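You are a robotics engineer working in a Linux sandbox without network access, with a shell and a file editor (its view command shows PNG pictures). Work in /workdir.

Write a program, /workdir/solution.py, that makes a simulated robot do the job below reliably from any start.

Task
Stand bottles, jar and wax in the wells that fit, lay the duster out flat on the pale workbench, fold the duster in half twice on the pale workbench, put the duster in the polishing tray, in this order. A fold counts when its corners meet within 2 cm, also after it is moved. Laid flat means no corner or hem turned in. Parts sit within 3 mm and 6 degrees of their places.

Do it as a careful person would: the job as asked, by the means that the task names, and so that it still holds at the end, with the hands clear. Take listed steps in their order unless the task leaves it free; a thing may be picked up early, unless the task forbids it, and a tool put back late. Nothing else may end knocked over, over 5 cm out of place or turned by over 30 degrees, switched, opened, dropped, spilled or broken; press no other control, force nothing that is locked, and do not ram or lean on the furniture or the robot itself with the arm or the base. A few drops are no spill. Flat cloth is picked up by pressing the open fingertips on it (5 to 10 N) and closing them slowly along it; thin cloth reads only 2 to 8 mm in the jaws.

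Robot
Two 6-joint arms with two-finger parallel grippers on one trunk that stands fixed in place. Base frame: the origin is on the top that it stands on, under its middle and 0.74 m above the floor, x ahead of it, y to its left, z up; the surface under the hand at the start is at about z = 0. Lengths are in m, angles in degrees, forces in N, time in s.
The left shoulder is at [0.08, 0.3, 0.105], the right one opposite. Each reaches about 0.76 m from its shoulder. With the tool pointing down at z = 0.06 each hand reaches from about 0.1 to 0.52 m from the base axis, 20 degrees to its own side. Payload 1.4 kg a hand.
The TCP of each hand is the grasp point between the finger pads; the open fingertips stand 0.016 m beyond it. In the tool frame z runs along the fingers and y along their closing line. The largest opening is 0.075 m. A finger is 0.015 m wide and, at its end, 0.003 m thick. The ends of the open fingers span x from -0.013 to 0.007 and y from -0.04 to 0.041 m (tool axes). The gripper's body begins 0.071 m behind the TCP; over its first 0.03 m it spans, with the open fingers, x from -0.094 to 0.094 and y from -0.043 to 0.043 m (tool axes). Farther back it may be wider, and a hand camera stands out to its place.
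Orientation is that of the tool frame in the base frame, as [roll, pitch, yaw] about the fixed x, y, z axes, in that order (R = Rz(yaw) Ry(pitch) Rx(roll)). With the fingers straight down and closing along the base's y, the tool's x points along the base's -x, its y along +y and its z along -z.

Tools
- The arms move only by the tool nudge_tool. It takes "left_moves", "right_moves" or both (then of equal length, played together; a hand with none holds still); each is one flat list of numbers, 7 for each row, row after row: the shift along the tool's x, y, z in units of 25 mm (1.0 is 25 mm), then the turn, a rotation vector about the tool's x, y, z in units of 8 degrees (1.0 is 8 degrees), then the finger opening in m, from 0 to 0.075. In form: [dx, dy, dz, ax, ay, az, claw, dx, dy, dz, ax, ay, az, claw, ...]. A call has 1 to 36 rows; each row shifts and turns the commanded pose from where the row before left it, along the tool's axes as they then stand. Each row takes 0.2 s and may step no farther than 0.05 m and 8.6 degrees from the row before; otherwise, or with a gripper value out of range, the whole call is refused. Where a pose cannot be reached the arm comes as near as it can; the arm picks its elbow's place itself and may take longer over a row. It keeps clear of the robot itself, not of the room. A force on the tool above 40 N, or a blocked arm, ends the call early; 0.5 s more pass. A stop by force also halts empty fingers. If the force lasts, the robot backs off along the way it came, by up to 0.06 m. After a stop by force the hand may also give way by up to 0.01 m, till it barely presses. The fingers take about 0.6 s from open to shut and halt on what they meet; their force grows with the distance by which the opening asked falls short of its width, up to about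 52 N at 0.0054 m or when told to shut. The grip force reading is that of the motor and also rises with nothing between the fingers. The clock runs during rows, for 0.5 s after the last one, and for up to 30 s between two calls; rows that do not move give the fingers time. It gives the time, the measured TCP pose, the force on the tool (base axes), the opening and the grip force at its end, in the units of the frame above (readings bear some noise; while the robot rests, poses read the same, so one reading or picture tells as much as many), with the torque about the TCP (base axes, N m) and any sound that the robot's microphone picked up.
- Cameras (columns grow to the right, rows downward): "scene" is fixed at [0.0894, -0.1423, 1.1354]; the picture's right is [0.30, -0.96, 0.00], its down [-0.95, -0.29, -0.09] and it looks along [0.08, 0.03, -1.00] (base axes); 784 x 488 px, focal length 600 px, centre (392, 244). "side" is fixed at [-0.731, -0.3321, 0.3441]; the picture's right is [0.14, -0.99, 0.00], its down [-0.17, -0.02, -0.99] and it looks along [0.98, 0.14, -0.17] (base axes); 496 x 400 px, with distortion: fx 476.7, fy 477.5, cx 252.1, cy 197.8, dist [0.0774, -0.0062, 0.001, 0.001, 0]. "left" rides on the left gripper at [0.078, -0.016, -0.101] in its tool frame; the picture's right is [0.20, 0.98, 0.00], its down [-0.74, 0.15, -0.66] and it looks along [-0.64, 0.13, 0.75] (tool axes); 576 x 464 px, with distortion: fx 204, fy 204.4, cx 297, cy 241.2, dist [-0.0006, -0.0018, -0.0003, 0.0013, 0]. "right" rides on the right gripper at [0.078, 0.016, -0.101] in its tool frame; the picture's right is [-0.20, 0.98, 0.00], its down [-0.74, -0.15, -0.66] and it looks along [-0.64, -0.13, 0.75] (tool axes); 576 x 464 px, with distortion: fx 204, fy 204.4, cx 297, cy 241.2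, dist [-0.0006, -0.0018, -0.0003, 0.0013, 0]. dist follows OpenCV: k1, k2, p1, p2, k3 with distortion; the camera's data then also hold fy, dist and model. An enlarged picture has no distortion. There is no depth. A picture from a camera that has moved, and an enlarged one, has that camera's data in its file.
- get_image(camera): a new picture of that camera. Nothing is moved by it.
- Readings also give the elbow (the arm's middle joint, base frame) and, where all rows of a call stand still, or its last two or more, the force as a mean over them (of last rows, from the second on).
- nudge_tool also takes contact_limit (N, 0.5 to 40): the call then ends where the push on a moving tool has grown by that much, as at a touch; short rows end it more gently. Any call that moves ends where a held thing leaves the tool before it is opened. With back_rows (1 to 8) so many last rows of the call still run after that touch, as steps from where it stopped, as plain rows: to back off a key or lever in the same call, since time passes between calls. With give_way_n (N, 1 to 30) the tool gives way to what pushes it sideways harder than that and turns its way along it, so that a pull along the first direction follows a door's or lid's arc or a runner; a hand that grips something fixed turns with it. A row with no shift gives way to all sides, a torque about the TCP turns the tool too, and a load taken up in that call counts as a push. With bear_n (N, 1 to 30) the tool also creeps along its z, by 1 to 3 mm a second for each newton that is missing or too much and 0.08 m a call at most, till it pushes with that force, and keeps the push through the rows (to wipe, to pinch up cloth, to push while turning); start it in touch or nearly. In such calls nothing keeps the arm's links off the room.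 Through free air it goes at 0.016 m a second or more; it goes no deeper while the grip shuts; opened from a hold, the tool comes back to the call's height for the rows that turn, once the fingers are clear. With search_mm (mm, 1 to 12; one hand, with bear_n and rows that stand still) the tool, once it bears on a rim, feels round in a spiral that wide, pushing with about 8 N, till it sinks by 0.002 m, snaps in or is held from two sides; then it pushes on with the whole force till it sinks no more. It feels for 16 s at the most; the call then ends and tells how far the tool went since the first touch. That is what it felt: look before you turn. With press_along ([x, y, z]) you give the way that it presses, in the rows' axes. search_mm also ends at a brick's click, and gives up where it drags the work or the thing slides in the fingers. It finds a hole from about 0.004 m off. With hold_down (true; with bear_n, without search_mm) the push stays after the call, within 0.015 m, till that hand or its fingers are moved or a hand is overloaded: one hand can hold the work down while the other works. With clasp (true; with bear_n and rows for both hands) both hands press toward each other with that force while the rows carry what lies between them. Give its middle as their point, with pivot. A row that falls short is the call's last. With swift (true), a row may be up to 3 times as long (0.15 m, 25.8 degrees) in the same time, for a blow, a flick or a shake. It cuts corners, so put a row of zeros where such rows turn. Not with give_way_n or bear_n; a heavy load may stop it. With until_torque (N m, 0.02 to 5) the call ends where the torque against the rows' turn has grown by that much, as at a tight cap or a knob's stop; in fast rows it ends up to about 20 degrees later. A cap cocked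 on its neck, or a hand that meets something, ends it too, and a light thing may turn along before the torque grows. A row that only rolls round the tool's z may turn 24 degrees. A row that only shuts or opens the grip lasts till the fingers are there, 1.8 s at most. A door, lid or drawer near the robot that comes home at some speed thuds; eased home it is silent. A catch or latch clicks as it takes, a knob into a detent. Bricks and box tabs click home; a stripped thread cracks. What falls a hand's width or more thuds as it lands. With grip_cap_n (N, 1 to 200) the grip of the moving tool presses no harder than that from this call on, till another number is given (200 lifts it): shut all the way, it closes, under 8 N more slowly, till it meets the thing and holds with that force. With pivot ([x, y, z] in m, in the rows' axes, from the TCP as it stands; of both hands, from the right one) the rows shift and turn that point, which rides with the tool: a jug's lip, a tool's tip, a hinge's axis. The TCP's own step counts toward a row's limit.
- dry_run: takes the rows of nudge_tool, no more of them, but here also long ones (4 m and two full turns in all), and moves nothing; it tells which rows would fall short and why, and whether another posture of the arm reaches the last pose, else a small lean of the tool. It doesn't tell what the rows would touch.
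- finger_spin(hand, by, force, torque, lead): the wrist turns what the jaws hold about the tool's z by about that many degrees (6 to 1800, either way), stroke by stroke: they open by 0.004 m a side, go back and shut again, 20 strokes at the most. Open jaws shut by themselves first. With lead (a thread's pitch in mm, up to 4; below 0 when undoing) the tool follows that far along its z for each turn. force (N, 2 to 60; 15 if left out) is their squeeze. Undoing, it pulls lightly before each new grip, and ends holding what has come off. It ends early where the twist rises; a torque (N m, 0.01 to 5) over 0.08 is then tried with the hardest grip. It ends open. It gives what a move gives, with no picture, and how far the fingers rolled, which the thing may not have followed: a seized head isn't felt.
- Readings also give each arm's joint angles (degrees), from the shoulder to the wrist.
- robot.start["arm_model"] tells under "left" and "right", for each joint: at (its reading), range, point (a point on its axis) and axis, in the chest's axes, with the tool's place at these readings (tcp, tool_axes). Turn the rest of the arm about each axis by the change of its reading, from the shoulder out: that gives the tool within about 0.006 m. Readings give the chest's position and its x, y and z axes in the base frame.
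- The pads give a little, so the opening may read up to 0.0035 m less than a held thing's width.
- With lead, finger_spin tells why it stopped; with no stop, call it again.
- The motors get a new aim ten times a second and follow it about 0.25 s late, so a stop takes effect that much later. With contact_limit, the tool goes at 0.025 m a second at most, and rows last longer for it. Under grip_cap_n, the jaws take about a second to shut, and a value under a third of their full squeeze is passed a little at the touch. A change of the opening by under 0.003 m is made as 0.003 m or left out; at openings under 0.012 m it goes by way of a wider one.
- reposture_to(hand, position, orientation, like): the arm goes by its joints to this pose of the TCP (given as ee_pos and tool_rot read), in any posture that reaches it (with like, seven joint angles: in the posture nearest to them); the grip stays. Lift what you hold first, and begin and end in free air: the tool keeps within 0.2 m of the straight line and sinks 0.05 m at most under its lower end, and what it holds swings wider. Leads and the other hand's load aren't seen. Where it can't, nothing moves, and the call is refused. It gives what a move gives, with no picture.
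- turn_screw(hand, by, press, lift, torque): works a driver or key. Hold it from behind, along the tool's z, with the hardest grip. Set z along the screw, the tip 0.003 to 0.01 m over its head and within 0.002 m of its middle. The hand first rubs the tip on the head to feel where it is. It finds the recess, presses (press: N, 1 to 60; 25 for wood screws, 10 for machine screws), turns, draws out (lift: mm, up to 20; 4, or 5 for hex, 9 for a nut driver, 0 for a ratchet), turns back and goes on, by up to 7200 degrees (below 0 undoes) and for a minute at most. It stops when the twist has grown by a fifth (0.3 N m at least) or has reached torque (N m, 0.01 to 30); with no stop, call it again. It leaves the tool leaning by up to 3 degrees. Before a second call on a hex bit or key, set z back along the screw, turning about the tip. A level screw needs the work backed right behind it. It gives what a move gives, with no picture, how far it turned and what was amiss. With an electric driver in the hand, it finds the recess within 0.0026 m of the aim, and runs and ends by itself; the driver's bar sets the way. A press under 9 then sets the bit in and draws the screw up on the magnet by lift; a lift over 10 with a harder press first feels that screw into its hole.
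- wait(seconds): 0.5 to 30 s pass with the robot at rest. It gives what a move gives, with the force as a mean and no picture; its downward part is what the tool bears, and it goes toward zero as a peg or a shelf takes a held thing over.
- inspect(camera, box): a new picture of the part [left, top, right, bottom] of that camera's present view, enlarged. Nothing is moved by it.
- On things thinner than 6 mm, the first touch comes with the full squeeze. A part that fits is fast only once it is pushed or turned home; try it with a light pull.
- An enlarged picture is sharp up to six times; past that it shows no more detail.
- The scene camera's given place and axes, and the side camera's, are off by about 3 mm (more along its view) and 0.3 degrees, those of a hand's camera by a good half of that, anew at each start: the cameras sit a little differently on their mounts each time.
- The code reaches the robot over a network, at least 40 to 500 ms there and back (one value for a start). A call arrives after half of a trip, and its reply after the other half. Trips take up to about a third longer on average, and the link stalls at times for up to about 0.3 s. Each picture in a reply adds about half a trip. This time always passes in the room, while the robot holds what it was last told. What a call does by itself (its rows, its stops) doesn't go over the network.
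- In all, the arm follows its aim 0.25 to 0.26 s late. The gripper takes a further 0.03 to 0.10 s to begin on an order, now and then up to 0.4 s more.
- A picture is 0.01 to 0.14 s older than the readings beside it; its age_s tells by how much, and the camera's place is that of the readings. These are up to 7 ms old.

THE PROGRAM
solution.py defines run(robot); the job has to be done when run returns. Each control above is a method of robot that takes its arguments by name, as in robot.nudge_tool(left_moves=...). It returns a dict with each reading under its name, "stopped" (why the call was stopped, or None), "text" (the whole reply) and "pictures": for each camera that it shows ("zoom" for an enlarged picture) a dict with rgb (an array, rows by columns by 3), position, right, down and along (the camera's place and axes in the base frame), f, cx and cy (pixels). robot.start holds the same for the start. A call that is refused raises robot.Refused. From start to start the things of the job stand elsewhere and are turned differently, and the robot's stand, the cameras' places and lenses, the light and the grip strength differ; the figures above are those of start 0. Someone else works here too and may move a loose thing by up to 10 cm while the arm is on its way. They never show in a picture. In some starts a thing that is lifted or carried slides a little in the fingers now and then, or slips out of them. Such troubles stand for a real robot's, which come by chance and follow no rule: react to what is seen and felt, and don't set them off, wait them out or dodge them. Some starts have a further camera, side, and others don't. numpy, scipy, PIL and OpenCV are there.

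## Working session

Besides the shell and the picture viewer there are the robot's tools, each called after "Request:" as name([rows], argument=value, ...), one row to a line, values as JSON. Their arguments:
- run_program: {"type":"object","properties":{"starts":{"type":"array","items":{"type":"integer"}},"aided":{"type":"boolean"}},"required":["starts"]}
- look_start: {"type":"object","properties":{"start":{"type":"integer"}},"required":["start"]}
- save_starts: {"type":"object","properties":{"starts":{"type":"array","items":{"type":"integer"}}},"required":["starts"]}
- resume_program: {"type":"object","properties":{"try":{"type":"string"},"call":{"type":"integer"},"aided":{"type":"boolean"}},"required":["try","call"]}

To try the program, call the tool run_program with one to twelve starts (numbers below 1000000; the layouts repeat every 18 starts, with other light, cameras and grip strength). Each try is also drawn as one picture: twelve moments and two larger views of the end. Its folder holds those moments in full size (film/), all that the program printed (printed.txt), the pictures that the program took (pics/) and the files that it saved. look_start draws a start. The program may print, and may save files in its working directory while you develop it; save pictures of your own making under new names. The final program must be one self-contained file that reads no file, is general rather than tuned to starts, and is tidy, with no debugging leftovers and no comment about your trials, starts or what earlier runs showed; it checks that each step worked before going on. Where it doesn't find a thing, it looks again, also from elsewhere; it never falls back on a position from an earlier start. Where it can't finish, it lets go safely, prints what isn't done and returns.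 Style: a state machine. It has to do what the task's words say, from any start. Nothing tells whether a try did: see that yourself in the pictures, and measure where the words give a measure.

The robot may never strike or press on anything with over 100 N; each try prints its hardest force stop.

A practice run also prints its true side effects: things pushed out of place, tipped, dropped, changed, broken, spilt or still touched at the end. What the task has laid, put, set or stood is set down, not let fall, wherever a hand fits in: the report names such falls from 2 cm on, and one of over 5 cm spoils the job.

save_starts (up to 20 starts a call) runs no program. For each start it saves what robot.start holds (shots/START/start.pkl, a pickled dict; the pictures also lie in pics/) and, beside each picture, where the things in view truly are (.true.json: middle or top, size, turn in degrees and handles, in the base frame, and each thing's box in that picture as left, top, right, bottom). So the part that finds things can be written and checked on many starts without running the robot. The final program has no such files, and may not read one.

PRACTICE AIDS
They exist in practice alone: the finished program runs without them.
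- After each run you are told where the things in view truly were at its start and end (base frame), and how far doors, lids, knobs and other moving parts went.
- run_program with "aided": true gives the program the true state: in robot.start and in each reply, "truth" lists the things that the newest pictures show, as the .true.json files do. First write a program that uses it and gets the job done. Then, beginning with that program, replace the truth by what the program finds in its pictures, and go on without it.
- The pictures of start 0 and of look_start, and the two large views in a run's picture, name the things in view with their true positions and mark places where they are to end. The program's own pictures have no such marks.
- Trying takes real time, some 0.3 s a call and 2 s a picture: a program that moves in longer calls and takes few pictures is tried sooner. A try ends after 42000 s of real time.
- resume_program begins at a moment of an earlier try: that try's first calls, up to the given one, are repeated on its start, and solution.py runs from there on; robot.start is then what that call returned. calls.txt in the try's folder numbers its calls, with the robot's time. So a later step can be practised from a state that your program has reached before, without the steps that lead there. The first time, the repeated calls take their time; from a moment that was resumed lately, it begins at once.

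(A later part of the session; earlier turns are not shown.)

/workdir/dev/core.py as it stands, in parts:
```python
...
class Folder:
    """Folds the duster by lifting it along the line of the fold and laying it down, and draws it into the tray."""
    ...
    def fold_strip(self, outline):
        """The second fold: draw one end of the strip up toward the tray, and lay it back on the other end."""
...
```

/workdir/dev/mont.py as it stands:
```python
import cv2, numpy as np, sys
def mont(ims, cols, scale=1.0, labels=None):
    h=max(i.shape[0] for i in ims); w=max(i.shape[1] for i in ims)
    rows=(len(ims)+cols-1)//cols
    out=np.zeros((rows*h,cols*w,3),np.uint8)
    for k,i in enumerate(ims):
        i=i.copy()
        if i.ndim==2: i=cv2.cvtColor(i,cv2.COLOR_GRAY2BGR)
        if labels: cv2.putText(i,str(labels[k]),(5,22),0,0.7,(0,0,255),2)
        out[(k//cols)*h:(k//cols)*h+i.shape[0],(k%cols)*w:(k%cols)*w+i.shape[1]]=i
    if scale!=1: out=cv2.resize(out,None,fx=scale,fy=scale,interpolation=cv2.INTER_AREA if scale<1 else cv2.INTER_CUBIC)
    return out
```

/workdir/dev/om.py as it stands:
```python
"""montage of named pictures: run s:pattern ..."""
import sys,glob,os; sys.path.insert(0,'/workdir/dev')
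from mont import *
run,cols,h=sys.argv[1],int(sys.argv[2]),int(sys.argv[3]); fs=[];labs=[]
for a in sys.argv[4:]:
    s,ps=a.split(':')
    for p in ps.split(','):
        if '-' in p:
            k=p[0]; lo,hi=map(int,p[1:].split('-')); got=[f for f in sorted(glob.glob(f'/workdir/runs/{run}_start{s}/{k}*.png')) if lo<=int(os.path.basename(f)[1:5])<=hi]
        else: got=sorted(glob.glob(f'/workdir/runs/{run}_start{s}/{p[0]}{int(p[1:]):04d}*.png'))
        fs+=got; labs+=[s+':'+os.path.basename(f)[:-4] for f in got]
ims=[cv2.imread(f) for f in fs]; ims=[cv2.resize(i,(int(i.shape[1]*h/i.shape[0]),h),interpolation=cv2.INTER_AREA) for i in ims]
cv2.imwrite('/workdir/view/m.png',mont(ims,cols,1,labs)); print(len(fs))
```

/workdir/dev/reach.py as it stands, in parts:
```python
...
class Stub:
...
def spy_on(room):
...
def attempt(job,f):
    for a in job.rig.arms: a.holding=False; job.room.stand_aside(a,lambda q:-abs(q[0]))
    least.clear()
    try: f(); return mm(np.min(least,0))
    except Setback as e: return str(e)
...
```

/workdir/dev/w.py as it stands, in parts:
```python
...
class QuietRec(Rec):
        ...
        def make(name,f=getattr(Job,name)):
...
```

View /workdir/view/m.png

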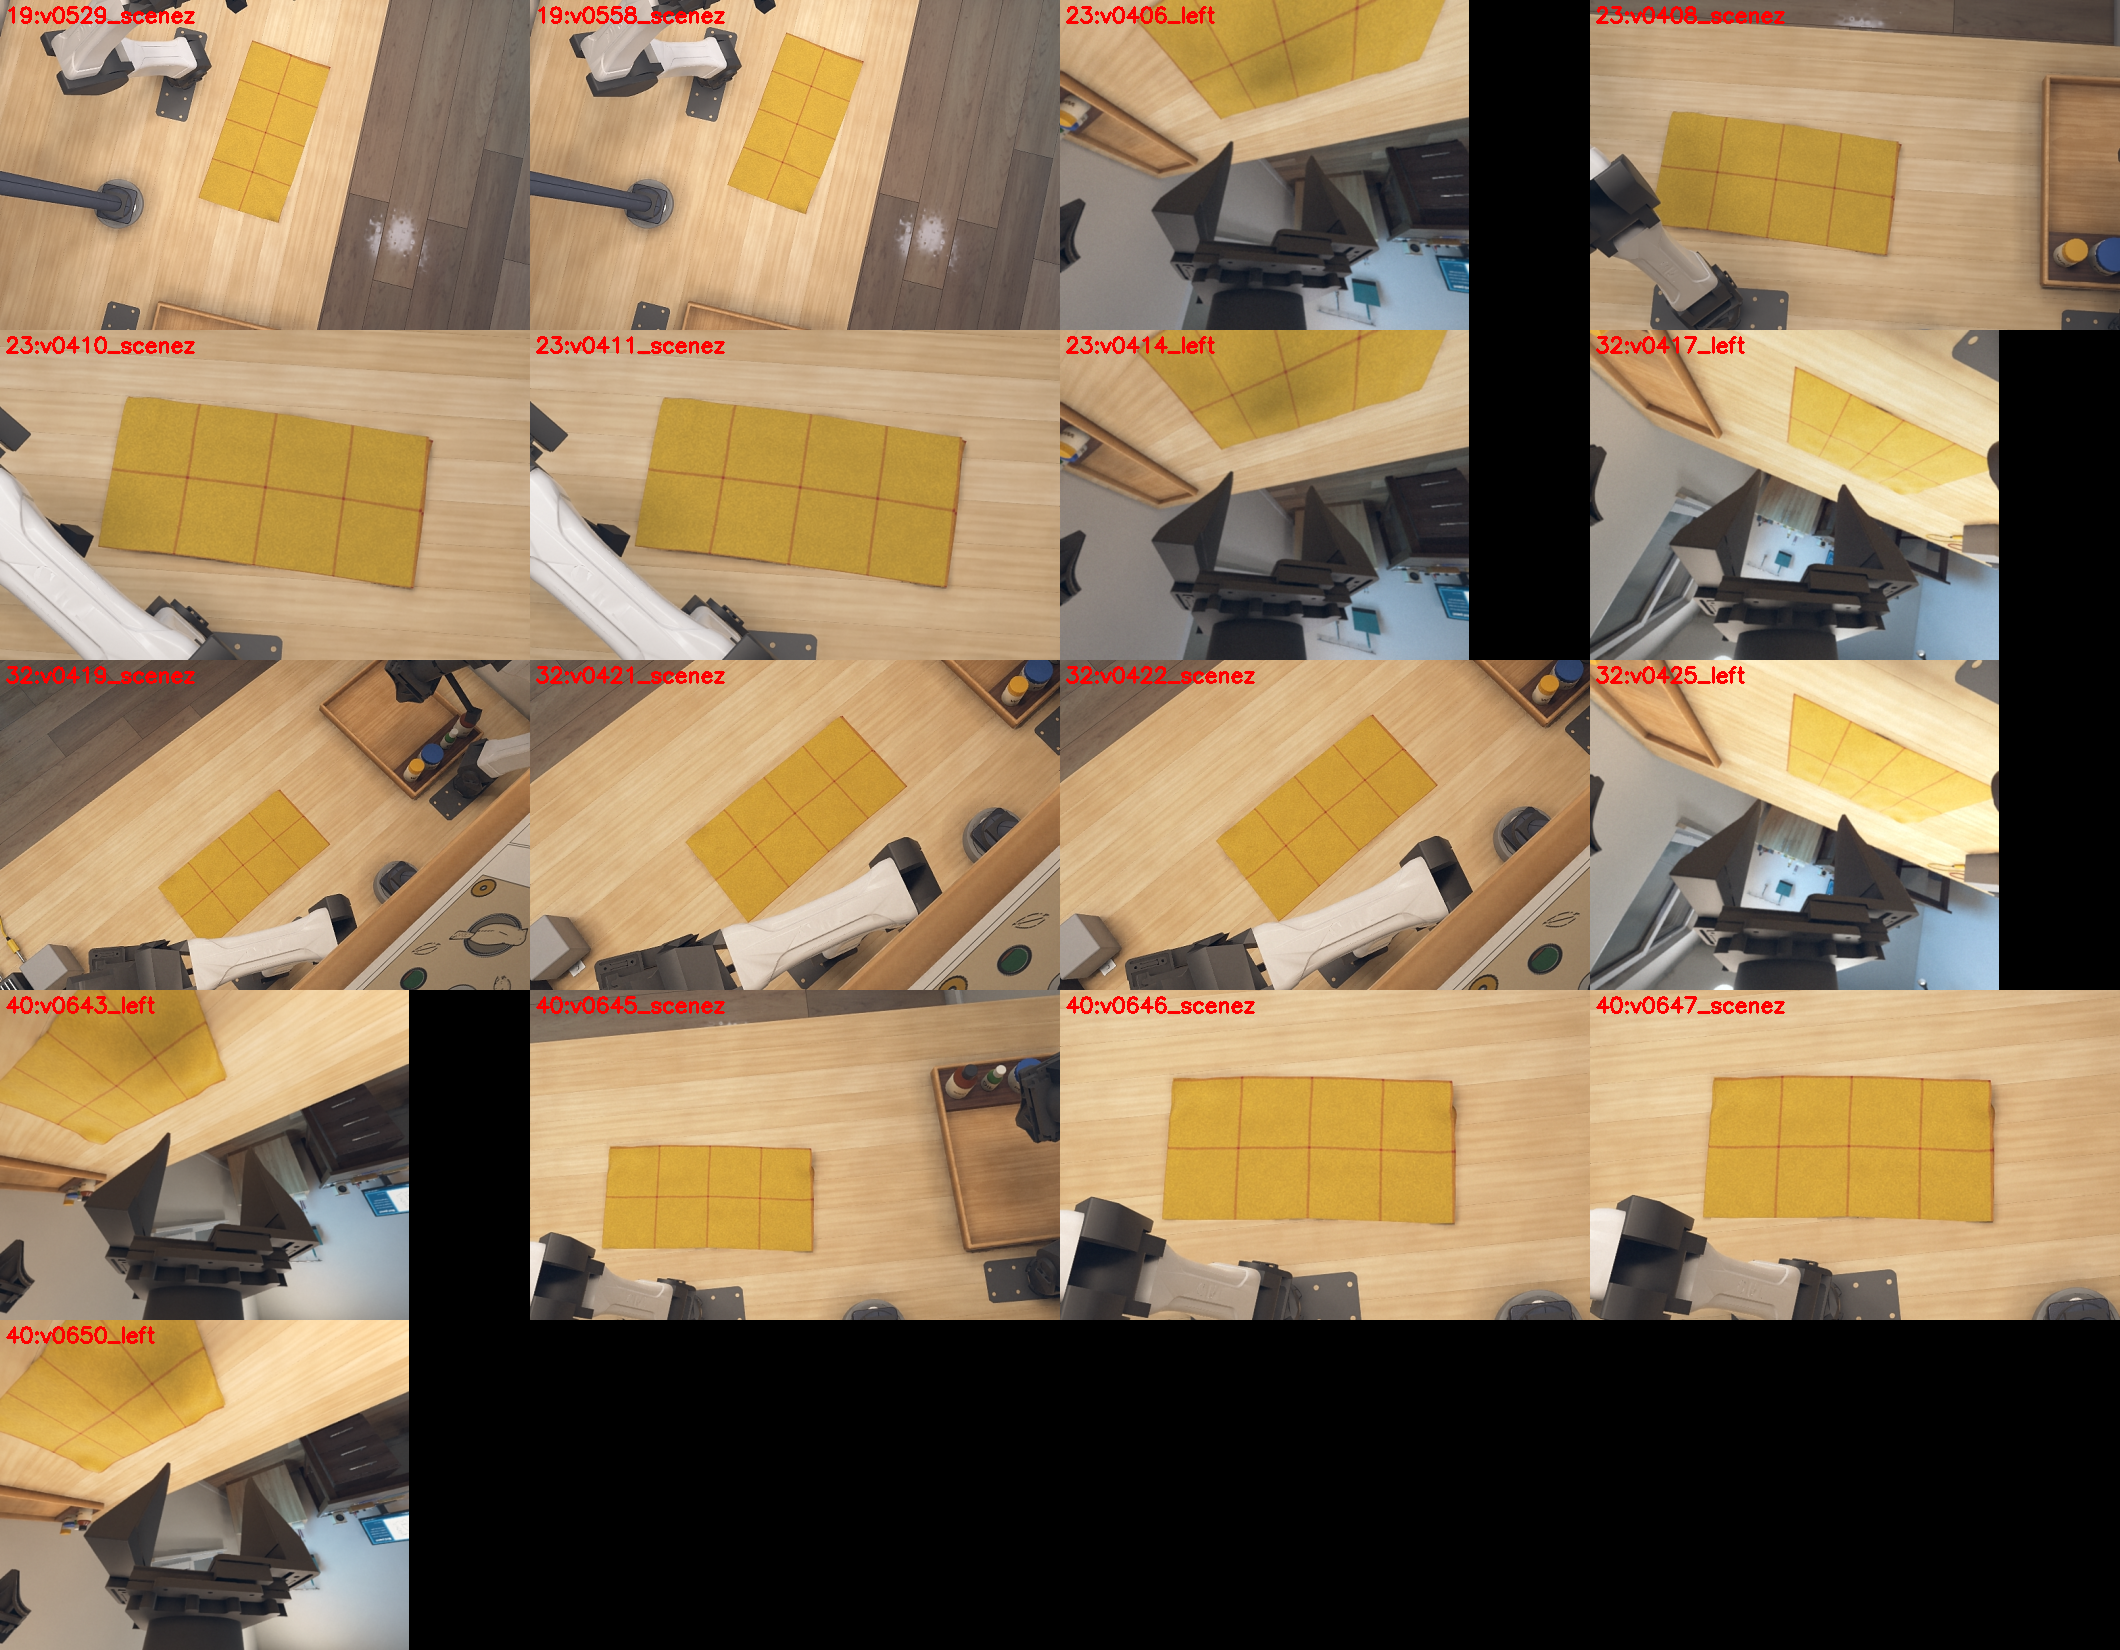

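```bash
cd /workdir; cat dev/reach.py; for s in 18 20 21 23 32 35 40; do grep -A7 "push" runs/143_start$s/log.txt | grep -E "push|see" | cut -c1-130 | head -6 | sed "s/^/$s /"; done
```

```text
"""offline reach check of fold 2 and transfer for both sides and rack directions"""
from smoke import *
class Stub:
    def __init__(s,m,size,turn):
        t=np.linspace(-.5,.5,120); a,b=size
        r=np.vstack([np.c_[t*a,0*t-b/2],np.c_[0*t+a/2,t*b],np.c_[-t*a,0*t+b/2],np.c_[0*t-a/2,-t*b]])
        s.rim=r@rot_z(turn)[:2,:2].T+m; s.middle=vec(m); s.in_view=np.ones(len(r),bool)
    def edge_from(s,p,i): return p
least=[]
def spy_on(room):
    def clear(arm,q,w):
        c,r=arm.spheres(q,w); x,y,z=c.T
        g=[prism_gap(np.maximum(np.hypot(x-t.foot[0],y-t.foot[1])-t.radius,0),z,t.foot[2]+t.height) for t in room.tray.containers]
        return (np.min(g,0)-r).min(),(np.minimum(z,prism_gap(room.tray.gap(c),z,RIM_TOP))-r)[10:].min()
    play=getattr(Rig,'play0',Rig.play); Rig.play0=play
    def spy(rig,arms,paths,width=None,**k):
        for a,p in zip(arms,paths): least.extend(vec(clear(a,q,a.width),1,slack(q)/1000) for q in p[::2]+p[-1:])
        r=play(rig,arms,paths,width,**k)
        least.append(vec(1,1,ball_gap(*(a.spheres(a.motor_joints(a.aim),a.width) for a in rig.arms)),1)); return r
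    Rig.play=spy
def attempt(job,f):
    for a in job.rig.arms: a.holding=False; job.room.stand_aside(a,lambda q:-abs(q[0]))
    least.clear()
    try: f(); return mm(np.min(least,0))
    except Setback as e: return str(e)
if __name__=='__main__':
  for st in(9,0):
    for yaw in(90,-90):
      job,fake=make(st); room=job.room; s=room.open_side; job.tray.put(vec(0.28,-0.285*s,yaw)); job.folder=F=Folder(job.hands); fake.thick=0.0026
      spy_on(room)
      gx=job.tray.to_base(vec(FREE_FLOOR,0))[0]; T=((0,0,0),(.015,.015,6),(-.015,-.015,-6),(.015,-.015,-6),(-.015,.015,6),(.015,-.015,6),(-.015,-.015,6))
      print(st,s,yaw,'gx %.3f'%gx,[attempt(job,lambda:F.draw_into_tray(Stub(vec(gx+dx,s*(FOLD_EDGE_Y+.089+dy)),(.178,.178),turn))) for dx,dy,turn in T])
      fake.thick=0.0019; out=[]
      End.tunnel=lambda e,cam:(e.outer-0.05*e.along,e.outer,0.012); core.hand_close_up=lambda *a: None; End.layer_left=lambda *a:False
      for dx,dy,turn in T:
        o=Stub(vec(0,0),(.178,.356),turn); o=Stub(vec(STRIP_END)*[1,s]+[dx,dy*s]-End(o,s).outer,(.178,.356),turn)
        Folder.lying_corner=lambda F,e,*a:(e,0,o)
        out.append(attempt(job,lambda:F.fold_strip(o)))
      print('   fold',out)
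      print('   align',[attempt(job,lambda:F.align_strip(Stub(vec(.29,.025*s),(.178,.356),t))) for t in(0,10,-10)],[attempt(job,lambda:F.align_packet(Stub(vec(.27,.01*s),(.178,.178),t))) for t in(0,10,-10)])
18 804 push [('[291,-96]', '[-33,-222]', 89.99999943703867, 0)]
18 815 see [[355,-397,9],[333,-44,1],[331,-43,1],[352,-387,9]] 0.51 top 0.011 share 0.50 [357,177,354,174] stray 5 [3,4,2,5] whole 1 
18 815 push [('[260,-234]', '[3,-26]', 91.84761035545658, 0)]
18 826 see [[351,-420,8],[339,-68,1],[336,-67,1],[349,-410,9]] 0.51 top 0.012 share 0.50 [355,178,352,173] stray 5 [3,3,2,5] whole 1 
18 876 push [('[262,-26]', '[45,-112]', 0.0, 0)]
18 884 see [[375,-226,1],[383,-226,8],[385,-225,8],[377,-220,1]] 0.27 top 0.019 share 0.25 [188,181,178,167] stray 5 [5,5,4,4] whole 
20 413 push [('[292,95]', '[-37,222]', -90.0, 0)]
20 425 see [[330,53,3],[341,403,3],[341,397,2],[328,49,1]] 0.52 top 0.009 share 0.49 [173,352,178,356] stray 7 [1,3,7,1] whole 1 [350
20 425 push [('[255,236]', '[6,21]', -91.27311972003743, 0)]
20 434 see [[337,71,3],[342,421,3],[342,415,1],[335,68,1]] 0.5 top 0.009 share 0.49 [172,351,179,351] stray 8 [1,3,8,2] whole 1 [350,
20 486 push [('[285,10]', '[32,127]', -3.6329492788174043, 0)]
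20 496 see [[396,215,6],[390,223,2],[390,220,1],[393,215,7]] 0.26 top 0.017 share 0.25 [174,175,179,178] stray 7 [0,3,7,4] whole 1 [1
21 451 push [('[290,97]', '[-28,221]', -88.87668712002058, 0)]
21 463 see [[361,407,1],[358,395,1],[348,50,3],[350,54,4]] 0.52 top 0.009 share 0.49 [173,354,176,356] stray 5 [1,5,2,2] whole 1 [12,
21 463 push [('[262,234]', '[-3,23]', -90.80692869008882, 0)]
21 473 see [[360,424,1],[357,413,1],[348,71,3],[350,75,3]] 0.52 top 0.009 share 0.49 [173,352,178,354] stray 6 [2,6,4,2] whole 1 [11,
21 491 see [[361,417,1],[358,408,1],[349,62,2],[351,65,2]] 0.52 top 0.006 share 0.50 [176,352,175,356] stray 4 [2,4,3,2] whole 1 [9, 
21 505 push [('[263,236]', '[-5,21]', -91.19350894981748, 0)]
23 269 push [('[195,150]', '[-6,-2]', 0, 0), ('[195,-90]', '[-6,-2]', 0, 0)]
23 280 see [[166,-119,2],[412,-163,4],[451,41,1],[194,175,1]] 0.68 top 0.023 share 0.66 [298,268,289,296] stray 14 [3,7,1,4] whole 1 
23 304 push [('[195,150]', '[-6,-2]', 0, 0), ('[195,-90]', '[-6,-2]', 0, 0)]
23 315 see [[137,89,2],[175,-153,3],[528,-100,0],[465,153,19]] 0.86 top 0.019 share 0.83 [297,352,299,351] stray 4 [0,1,2,4] whole 1 
23 359 push [('[195,150]', '[-26,-10]', 0, 0), ('[195,-90]', '[-26,-10]', 0, 0)]
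23 371 see [[160,-146,6],[508,-106,3],[473,241,3],[120,202,1]] 1.0 top 0.007 share 0.98 [348,355,349,350] stray 7 [1,3,5,6] whole 1 [
32 400 push [('[288,94]', '[-31,224]', -90.0, 0)]
32 417 see [[343,40,1],[345,389,1],[346,397,1],[344,44,1]] 0.51 top 0.009 share 0.50 [175,353,176,357] stray 4 [2,4,2,2] whole 0 [349
32 425 see [[343,40,1],[345,389,1],[346,397,1],[344,44,1]] 0.51 top 0.009 share 0.50 [175,353,178,358] stray 4 [2,4,3,3] whole 0 [349
32 540 push [('[289,94]', '[-33,224]', -90.0, 0)]
32 557 see [[349,46,1],[341,401,3],[339,399,1],[348,50,1]] 0.51 top 0.011 share 0.50 [358,177,355,176] stray 4 [4,1,4,4] whole 0 [355
32 565 see [[349,46,1],[341,401,3],[339,399,1],[348,50,1]] 0.51 top 0.011 share 0.50 [358,177,355,176] stray 4 [4,1,4,4] whole 0 [355
35 402 push [('[290,95]', '[-33,223]', -91.06092613474443, 0)]
35 412 see [[356,404,2],[350,51,1],[349,50,1],[353,395,1]] 0.51 top 0.006 share 0.49 [172,354,177,354] stray 5 [1,5,4,4] whole 1 [353
35 412 push [('[265,236]', '[-8,20]', -90.85507397266512, 0)]
35 421 see [[357,411,2],[341,65,1],[340,64,1],[353,403,1]] 0.51 top 0.007 share 0.49 [174,347,176,353] stray 5 [2,5,3,3] whole 1 [346
35 472 push [('[248,20]', '[63,116]', -13.4957706065278, 0)]
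35 482 see [[387,220,2],[376,222,2],[380,221,6],[384,212,1]] 0.25 top 0.025 share 0.24 [166,177,179,174] stray 5 [4,3,5,3] whole 1 [1
40 611 push [('[291,95]', '[-32,221]', -88.93908101438406, 0)]
40 621 see [[313,39,15],[304,51,14],[351,384,1],[346,381,11]] 0.51 top 0.017 share 0.49 [175,349,176,357] stray 4 [3,4,4,3] whole 1 [
40 621 push [('[251,232]', '[9,28]', -94.31602687733547, 0)]
40 630 see [[305,54,15],[297,67,14],[357,399,1],[352,396,11]] 0.51 top 0.017 share 0.49 [174,350,178,350] stray 7 [1,5,7,0] whole 1 [
40 630 push [('[253,244]', '[4,9]', -97.94349021673882, 0)]
40 643 see [[313,62,15],[304,75,14],[355,405,1],[350,402,11]] 0.51 top 0.017 share 0.49 [175,347,177,350] stray 5 [1,5,4,2] whole 0 [
```

```bash
cd /workdir; cat > dev/t42.py <<'E'
from reach import *
import sys
for yaw in (int(sys.argv[1]),):
      job,fake=make(9); room=job.room; s=room.open_side; job.tray.put(vec(0.28,-0.295*s,yaw)); job.folder=F=Folder(job.hands); fake.thick=0.0019
      spy_on(room)
      End.tunnel=lambda e,cam:(e.outer-0.05*e.along,e.outer,0.012); core.hand_close_up=lambda *a: None; End.layer_left=lambda *a:False
      for x,y in((.345,.07),(.315,.04),(.37,.04),(.315,.1),(.37,.1),(.345,.045),(.345,.095)):
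        out=[]
        for turn in(-12,-8,0,8,12):
          o=Stub(vec(0,0),(.178,.356),turn); o=Stub(vec(x,y*s)-End(o,s).outer,(.178,.356),turn)
          Folder.lying_corner=lambda F,e,*a:(e,0,o)
          out.append(attempt(job,lambda:F.fold_strip(o))[:22])
        print(yaw,x,y,out,flush=True)
E
(timeout 560 dev/py dev/t42.py 90 > /tmp/a.txt &  timeout 560 dev/py dev/t42.py -90 > /tmp/b.txt; wait); cat /tmp/a.txt /tmp/b.txt
```

```text
90 0.345 0.07 ['[39,12,28,6]', '[39,12,28,6]', '[39,12,28,6]', '[39,12,28,6]', '[39,12,28,6]']
90 0.315 0.04 ['[11,12,28,6]', '[21,12,28,6]', '[43,12,28,6]', 'the hands cannot get t', '[42,12,28,6]']
90 0.37 0.04 ['[37,12,28,6]', '[37,12,28,6]', '[37,12,28,6]', '[36,12,28,6]', '[36,12,28,6]']
90 0.315 0.1 ['[43,12,28,6]', '[43,12,28,6]', '[43,12,28,6]', '[42,12,28,6]', '[42,12,28,6]']
90 0.37 0.1 ['[37,12,28,6]', '[37,12,28,6]', '[37,12,28,6]', '[36,12,28,6]', '[36,12,28,6]']
90 0.345 0.045 ['[36,12,28,6]', '[39,12,28,6]', '[39,12,28,6]', '[39,12,28,6]', '[39,12,28,6]']
90 0.345 0.095 ['[39,12,28,6]', '[39,12,28,6]', '[39,12,28,6]', '[39,12,28,6]', '[39,12,28,6]']
-90 0.345 0.07 ['[42,12,28,6]', '[39,12,28,6]', '[41,12,28,6]', '[44,12,28,6]', '[42,12,28,6]']
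-90 0.315 0.04 ['[36,12,28,6]', '[29,12,28,6]', '[21,12,28,6]', 'the hands cannot get t', '[26,12,28,6]']
-90 0.37 0.04 ['[12,12,28,6]', '[11,12,28,6]', '[16,12,28,6]', '[9,12,28,6]', '[10,12,28,6]']
-90 0.315 0.1 ['[80,12,28,6]', '[75,12,28,6]', '[72,12,28,6]', '[77,12,28,6]', '[74,12,28,6]']
-90 0.37 0.1 ['[63,12,28,6]', '[64,12,28,6]', '[62,12,28,6]', '[53,12,28,6]', '[52,12,28,6]']
-90 0.345 0.045 ['[23,12,28,6]', '[19,12,28,6]', '[19,12,28,6]', '[21,12,28,6]', '[18,12,28,6]']
-90 0.345 0.095 ['[64,12,28,6]', '[62,12,28,6]', '[64,12,28,6]', '[60,12,28,6]', '[57,12,28,6]']
```

```bash
cd /workdir; grep -hE "tunnel|   in |   shut |XX.*(layers|hem)" runs/143_start{18,19,20,21,35}/log.txt | cut -c1-235
```

```text
835   tunnel [286,-58] corner [321,-58] h 10 outer [342,-65] [[352,-418,7],[325,-67,1],[323,-66,1],[350,-410,6]]
843     in [0.0399, 0.0748] [332,-86,26] [[352,-413,7],[342,-62,17],[345,-64,17],[351,-406,7]] tool [[-14,16,-17],[-11,17,-19]] d 4 351
849     shut [0.0021, 0.075] [330,-79,31] [[353,-411,7],[339,-60,44],[341,-62,42],[352,-404,6]] tool [[-11,-2,-20],[-9,-2,-23]] d 3 353
900     in [0.04, 0.0024] [312,-81,24] [[380,-224,1],[388,-224,7],[390,-222,8],[381,-219,1]] tool [[-69,-28,137],[-68,-29,141]] d 5 12
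908     shut [0.0022, 0.0193] [313,-75,13] [[380,-224,1],[388,-224,7],[390,-222,8],[381,-218,1]] tool [[-69,-61,130],[-68,-64,136]] d 6 12
718   tunnel [283,65] corner [331,62] h 0 outer [333,68] [[363,414,1],[341,62,1],[337,69,2],[362,406,7]]
720   XX Setback("the corner's two layers did not stand up") < scoop < take_end < fold_strip < fold_again
735   tunnel [271,60] corner [335,58] h 1 outer [339,60] [[362,410,1],[346,59,1],[342,68,2],[362,401,7]]
737   XX Setback("the corner's two layers did not stand up") < scoop < take_end < fold_strip < fold_again
444   tunnel [281,59] corner [326,59] h 13 outer [342,66] [[328,71,1],[343,415,3],[343,411,1],[324,64,1]]
451     in [0.0745, 0.0398] [330,86,23] [[337,62,18],[343,412,4],[343,409,2],[333,63,16]] tool [[-4,-15,-19],[-8,-13,-20]] d 5 350
457     shut [0.0747, 0.0021] [329,78,30] [[333,61,41],[344,410,4],[344,406,2],[331,61,40]] tool [[-3,1,-20],[-5,2,-21]] d 2 351
512     in [0.0023, 0.0396] [319,79,24] [[395,207,6],[390,216,2],[389,213,1],[391,206,7]] tool [[-71,30,126],[-75,29,127]] d 4 11
520     shut [0.0192, 0.0027] [320,72,14] [[393,208,5],[388,216,2],[388,213,1],[389,207,7]] tool [[-66,61,122],[-70,60,124]] d 5 10
484   tunnel [310,59] corner [329,58] h 4 outer [345,65] [[361,422,1],[358,413,1],[345,71,4],[346,75,4]]
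486   XX Setback("the corner's two layers did not stand up") < scoop < take_end < fold_strip < fold_again
500   tunnel [314,49] corner [325,49] h 2 outer [347,58] [[363,410,2],[360,403,1],[345,63,8],[343,65,9]]
502   XX Setback("the corner's two layers did not stand up") < scoop < take_end < fold_strip < fold_again
525   tunnel [306,57] corner [330,57] h 6 outer [344,64] [[360,420,2],[357,412,1],[344,70,3],[345,73,3]]
527   XX Setback("the corner's two layers did not stand up") < scoop < take_end < fold_strip < fold_again
541   tunnel [305,47] corner [329,47] h 7 outer [348,55] [[361,410,2],[358,402,1],[343,58,4],[345,62,3]]
550     in [0.075, 0.0399] [336,75,25] [[361,405,2],[358,397,1],[356,80,19],[351,58,27]] tool [[-20,-4,7],[-15,-4,-17]] d 24 348
556     shut [0.075, 0.0017] [335,68,31] [[362,404,2],[359,396,1],[352,50,8],[346,53,43]] tool [[-11,4,-19],[-17,-28,-4]] d 36 354
612     in [0.0025, 0.0401] [318,77,24] [[399,217,1],[396,207,1],[247,95,31],[391,220,3]] tool [[71,14,15],[-79,25,129]] d 189 197
620     shut [0.0193, 0.0132] [318,70,13] [[398,214,1],[396,204,1],[253,90,7],[391,218,3]] tool [[65,5,21],[-79,56,121]] d 183 190
431   tunnel [298,54] corner [321,54] h 11 outer [339,63] [[357,410,2],[328,62,1],[326,60,1],[353,402,1]]
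440     in [0.075, 0.04] [327,82,25] [[356,406,2],[337,58,17],[341,63,14],[352,397,1]] tool [[-14,-17,-14],[-10,-16,-19]] d 7 348
446     shut [0.075, 0.002] [325,74,29] [[356,405,2],[333,56,41],[334,59,39],[353,397,1]] tool [[-9,1,-18],[-8,1,-21]] d 4 351
499     in [0.0027, 0.0403] [319,77,25] [[388,216,2],[378,218,2],[384,216,6],[385,209,1]] tool [[-65,24,133],[-58,28,141]] d 11 11
507     shut [0.019, 0.003] [319,71,14] [[388,217,2],[378,218,2],[384,217,6],[385,209,1]] tool [[-63,57,127],[-56,62,135]] d 11 11
```

```bash
cd /workdir; python3 dev/om.py 143 4 260 18:v835-835 20:v444-444 35:v431-431 19:v718-718,v735-735 21:v484-484,v500-500,v525-525,v541-541,v550-550,v556-556 20:v457-457
```

```text
12
```

View /workdir/view/m.png

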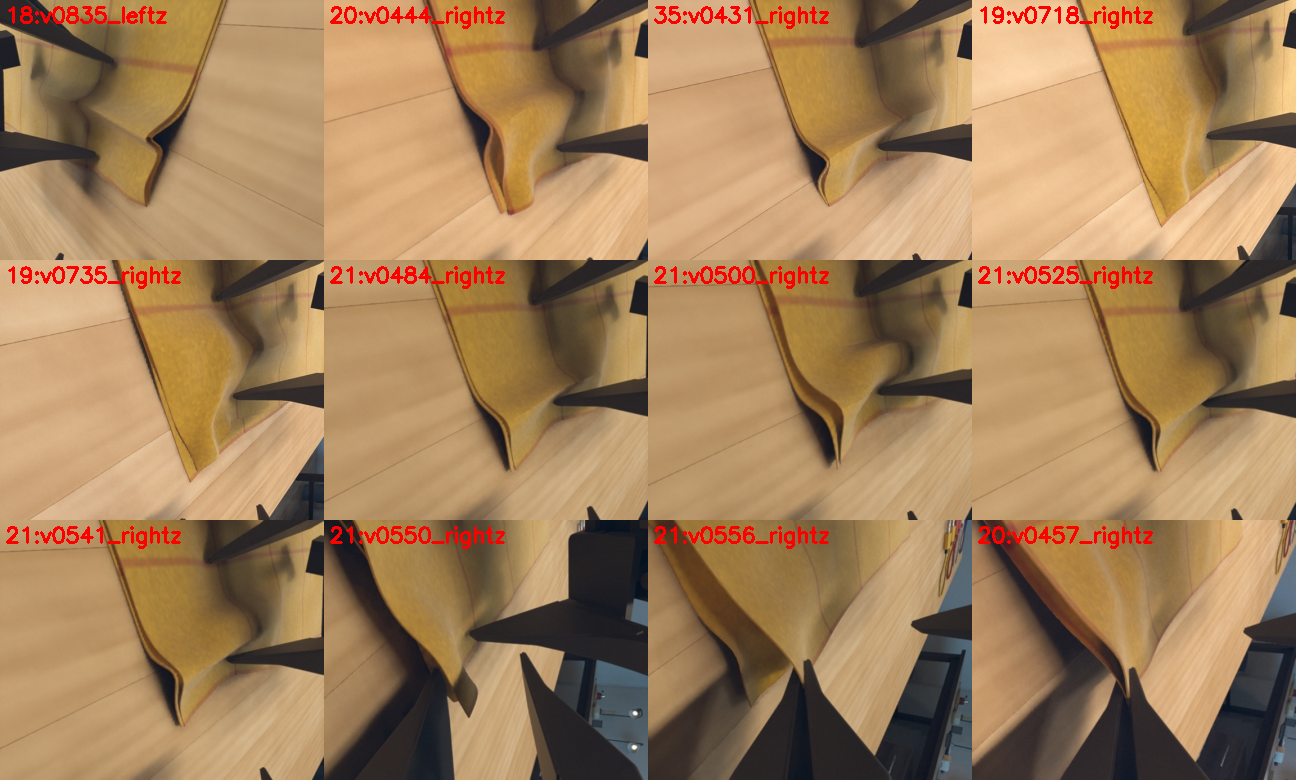

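```bash
cd /workdir; python3 dev/om.py 143 4 330 21:o584,o595 18:o876,o884 20:o486,o496 35:o472,o482; tail -12 runs/143_start18/log.txt | cut -c1-200
```

```text
8
889   stroked [0.0079] ['[232,-74,-1]']
892   hem [0.0191, 0.0024] ['[492,147,295]', '[233,-78,8]'] [[379,-226,1],[387,-226,7],[389,-225,8],[380,-220,1]] [10, 12, 6, 2, 11, 12]
900     in [0.04, 0.0024] [312,-81,24] [[380,-224,1],[388,-224,7],[390,-222,8],[381,-219,1]] tool [[-69,-28,137],[-68,-29,141]] d 5 12
901   laid [0.04, 0.0024] ['[312,-81,24]', '[233,-82,23]'] [[380,-224,1],[388,-224,7],[390,-222,8],[381,-219,1]] [10, 12, 5, 3, 10, 11]
903   released [0.04, 0.0193] ['[312,-81,24]', '[185,-119,96]'] [[380,-225,1],[388,-224,7],[390,-223,8],[381,-219,1]] [10, 12, 6, 2, 10, 12]
908     shut [0.0022, 0.0193] [313,-75,13] [[380,-224,1],[388,-224,7],[390,-222,8],[381,-218,1]] tool [[-69,-61,130],[-68,-64,136]] d 6 12
911   drawn [0.0022, 0.0193] ['[319,336,24]', '[186,-119,96]'] [[395,198,8],[404,199,12],[405,198,13],[394,203,7]] [9, 11, 5, 1, 11, 13]
913 == return_tray t=2219 wall 4379 cpu 67
916 wells ['[-1,-2]', '[-1,-2]', '[-1,-2]', '[-1,-2]'] [275,286] 93
917 see [[395,199,8],[404,200,12],[405,199,14],[394,204,7]] 0.25 top 0.032 share 0.24 [176,190,147,176] stray 27 [7,10,5,2] whole 1 [9, 11, 5, 2, 11, 13]
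917 == park_tray t=2225 wall 4385 cpu 67
917 end
```

View /workdir/view/m.png

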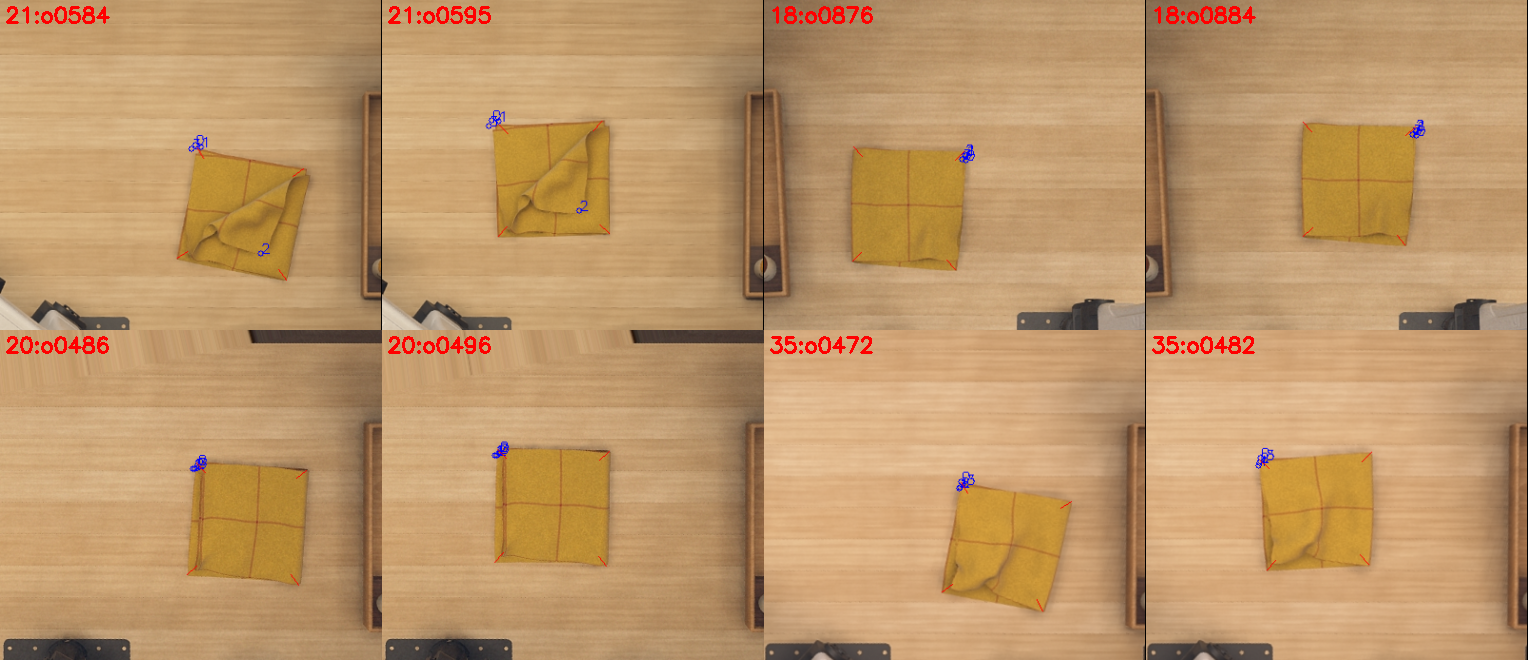

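```bash
cd /workdir; awk '$1>=446 && $1<=472' runs/143_start35/log.txt | cut -c1-220;  awk '$1>=849 && $1<=876' runs/143_start18/log.txt | cut -c1-220; python3 dev/om.py 143 5 270 35:v452-471 18:v855-875
```

```text
446     shut [0.075, 0.002] [325,74,29] [[356,405,2],[333,56,41],[334,59,39],[353,397,1]] tool [[-9,1,-18],[-8,1,-21]] d 4 351
455   lying True [161,55] -2.0 expected [165,67] [[356,405,2],[332,56,32],[334,58,30],[353,397,1]]
459   stroked [0.002] ['[175,83,1]']
462   hem [0.002, 0.002] ['[175,87,10]', '[323,74,19]'] [[346,397,2],[328,57,31],[329,60,29],[343,389,1]] [341, 338, 8, 3, 333, 330]
464   raised [0.002, 0.002] ['[175,-168,150]', '[322,-174,160]'] [[350,71,2],[325,-177,182],[326,-178,180],[347,64,1]] [307, 307, 7, 2, 302, 301]
465   lying True [348,71] -1.9 expected [330,70] [[350,71,2],[325,-177,182],[326,-178,180],[347,64,1]]
467   laid [0.002, 0.0022] ['[191,45,9]', '[339,47,14]'] [[347,78,2],[346,47,34],[348,47,33],[345,70,1]] [44, 43, 8, 2, 40, 39]
469   released [0.0192, 0.0192] ['[190,105,52]', '[345,109,52]'] [[350,88,2],[339,92,7],[341,90,10],[345,81,1]] [12, 12, 8, 4, 13, 13]
469 == stow_duster t=925 wall 2233 cpu 40
472 see [[350,88,2],[339,92,7],[341,90,10],[345,81,1]] 0.26 top 0.026 share 0.24 [178,177,175,167] stray 5 [5,4,4,4] whole 1 [12, 12, 8, 4, 13, 13]
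472 push [('[248,20]', '[63,116]', -13.4957706065278, 0)]
849     shut [0.0021, 0.075] [330,-79,31] [[353,-411,7],[339,-60,44],[341,-62,42],[352,-404,6]] tool [[-11,-2,-20],[-9,-2,-23]] d 3 353
858   lying True [172,-52] 0.4 expected [169,-67] [[353,-411,7],[339,-60,34],[341,-62,32],[352,-404,7]]
863   stroked [0.0022] ['[184,-82,-2]']
866   hem [0.0021, 0.0022] ['[326,-78,20]', '[186,-86,9]'] [[345,-404,7],[334,-61,33],[336,-63,31],[344,-397,7]] [344, 341, 7, 3, 337, 334]
868   raised [0.0021, 0.0021] ['[325,176,161]', '[188,171,150]'] [[340,-73,7],[332,176,186],[334,177,185],[340,-66,7]] [306, 306, 6, 2, 301, 301]
869   lying True [346,-69] -1.3 expected [336,-70] [[340,-73,7],[332,176,186],[334,177,185],[340,-66,7]]
871   laid [0.0021, 0.0019] ['[338,-44,13]', '[198,-33,9]'] [[337,-84,1],[349,-47,37],[350,-47,36],[339,-77,1]] [52, 52, 7, 1, 47, 47]
873   released [0.0191, 0.0193] ['[338,-107,54]', '[192,-93,50]'] [[336,-119,1],[344,-119,8],[346,-118,9],[338,-113,1]] [10, 12, 6, 2, 10, 12]
873 == stow_duster t=2119 wall 4177 cpu 64
876 see [[336,-119,1],[344,-119,8],[346,-118,9],[338,-113,1]] 0.27 top 0.018 share 0.25 [188,181,179,167] stray 6 [5,4,6,3] whole 1 [10, 12, 6, 2, 10, 12]
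876 push [('[262,-26]', '[45,-112]', 0.0, 0)]
12
```

View /workdir/view/m.png

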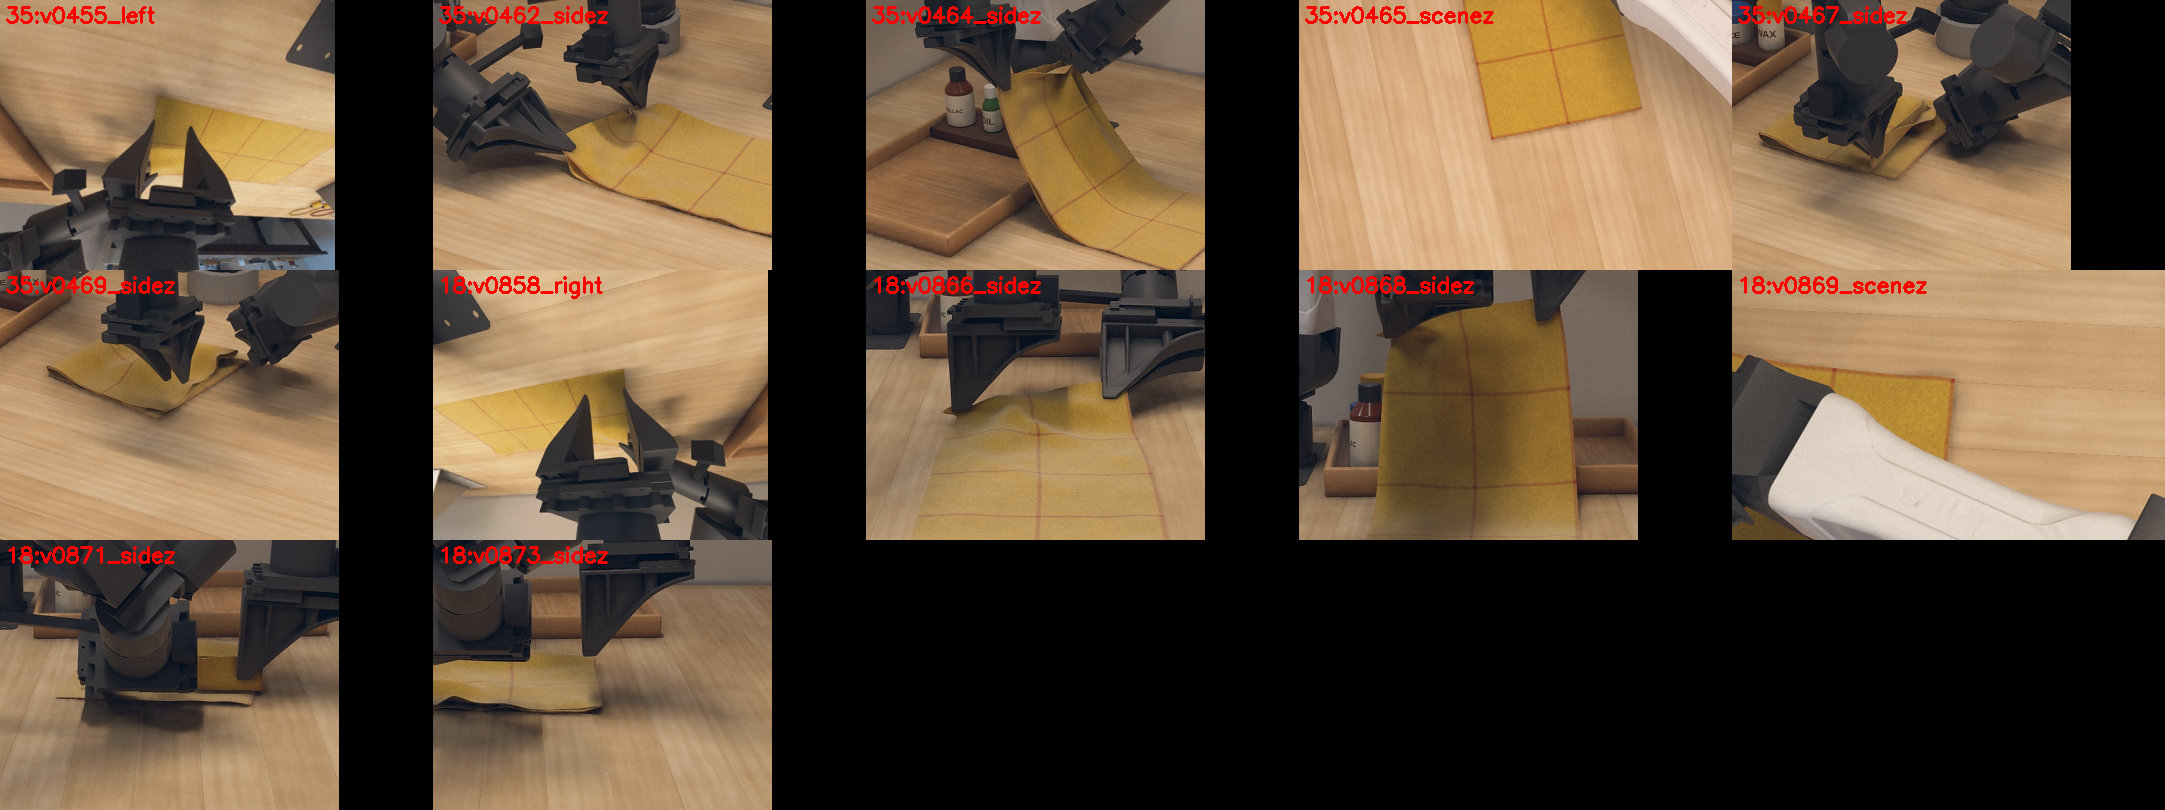

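```bash
cd /workdir; ls runs/143_start{18,20,35}/o0* | tail -60 | tr '\n' ' ' | cut -c1-100; python3 dev/om.py 143 4 380 18:v917-917,o917 20:o526-530 35:o513-517
```

```text
runs/143_start18/o0691.png runs/143_start18/o0711.png runs/143_start18/o0735.png runs/143_start18/o0
4
```

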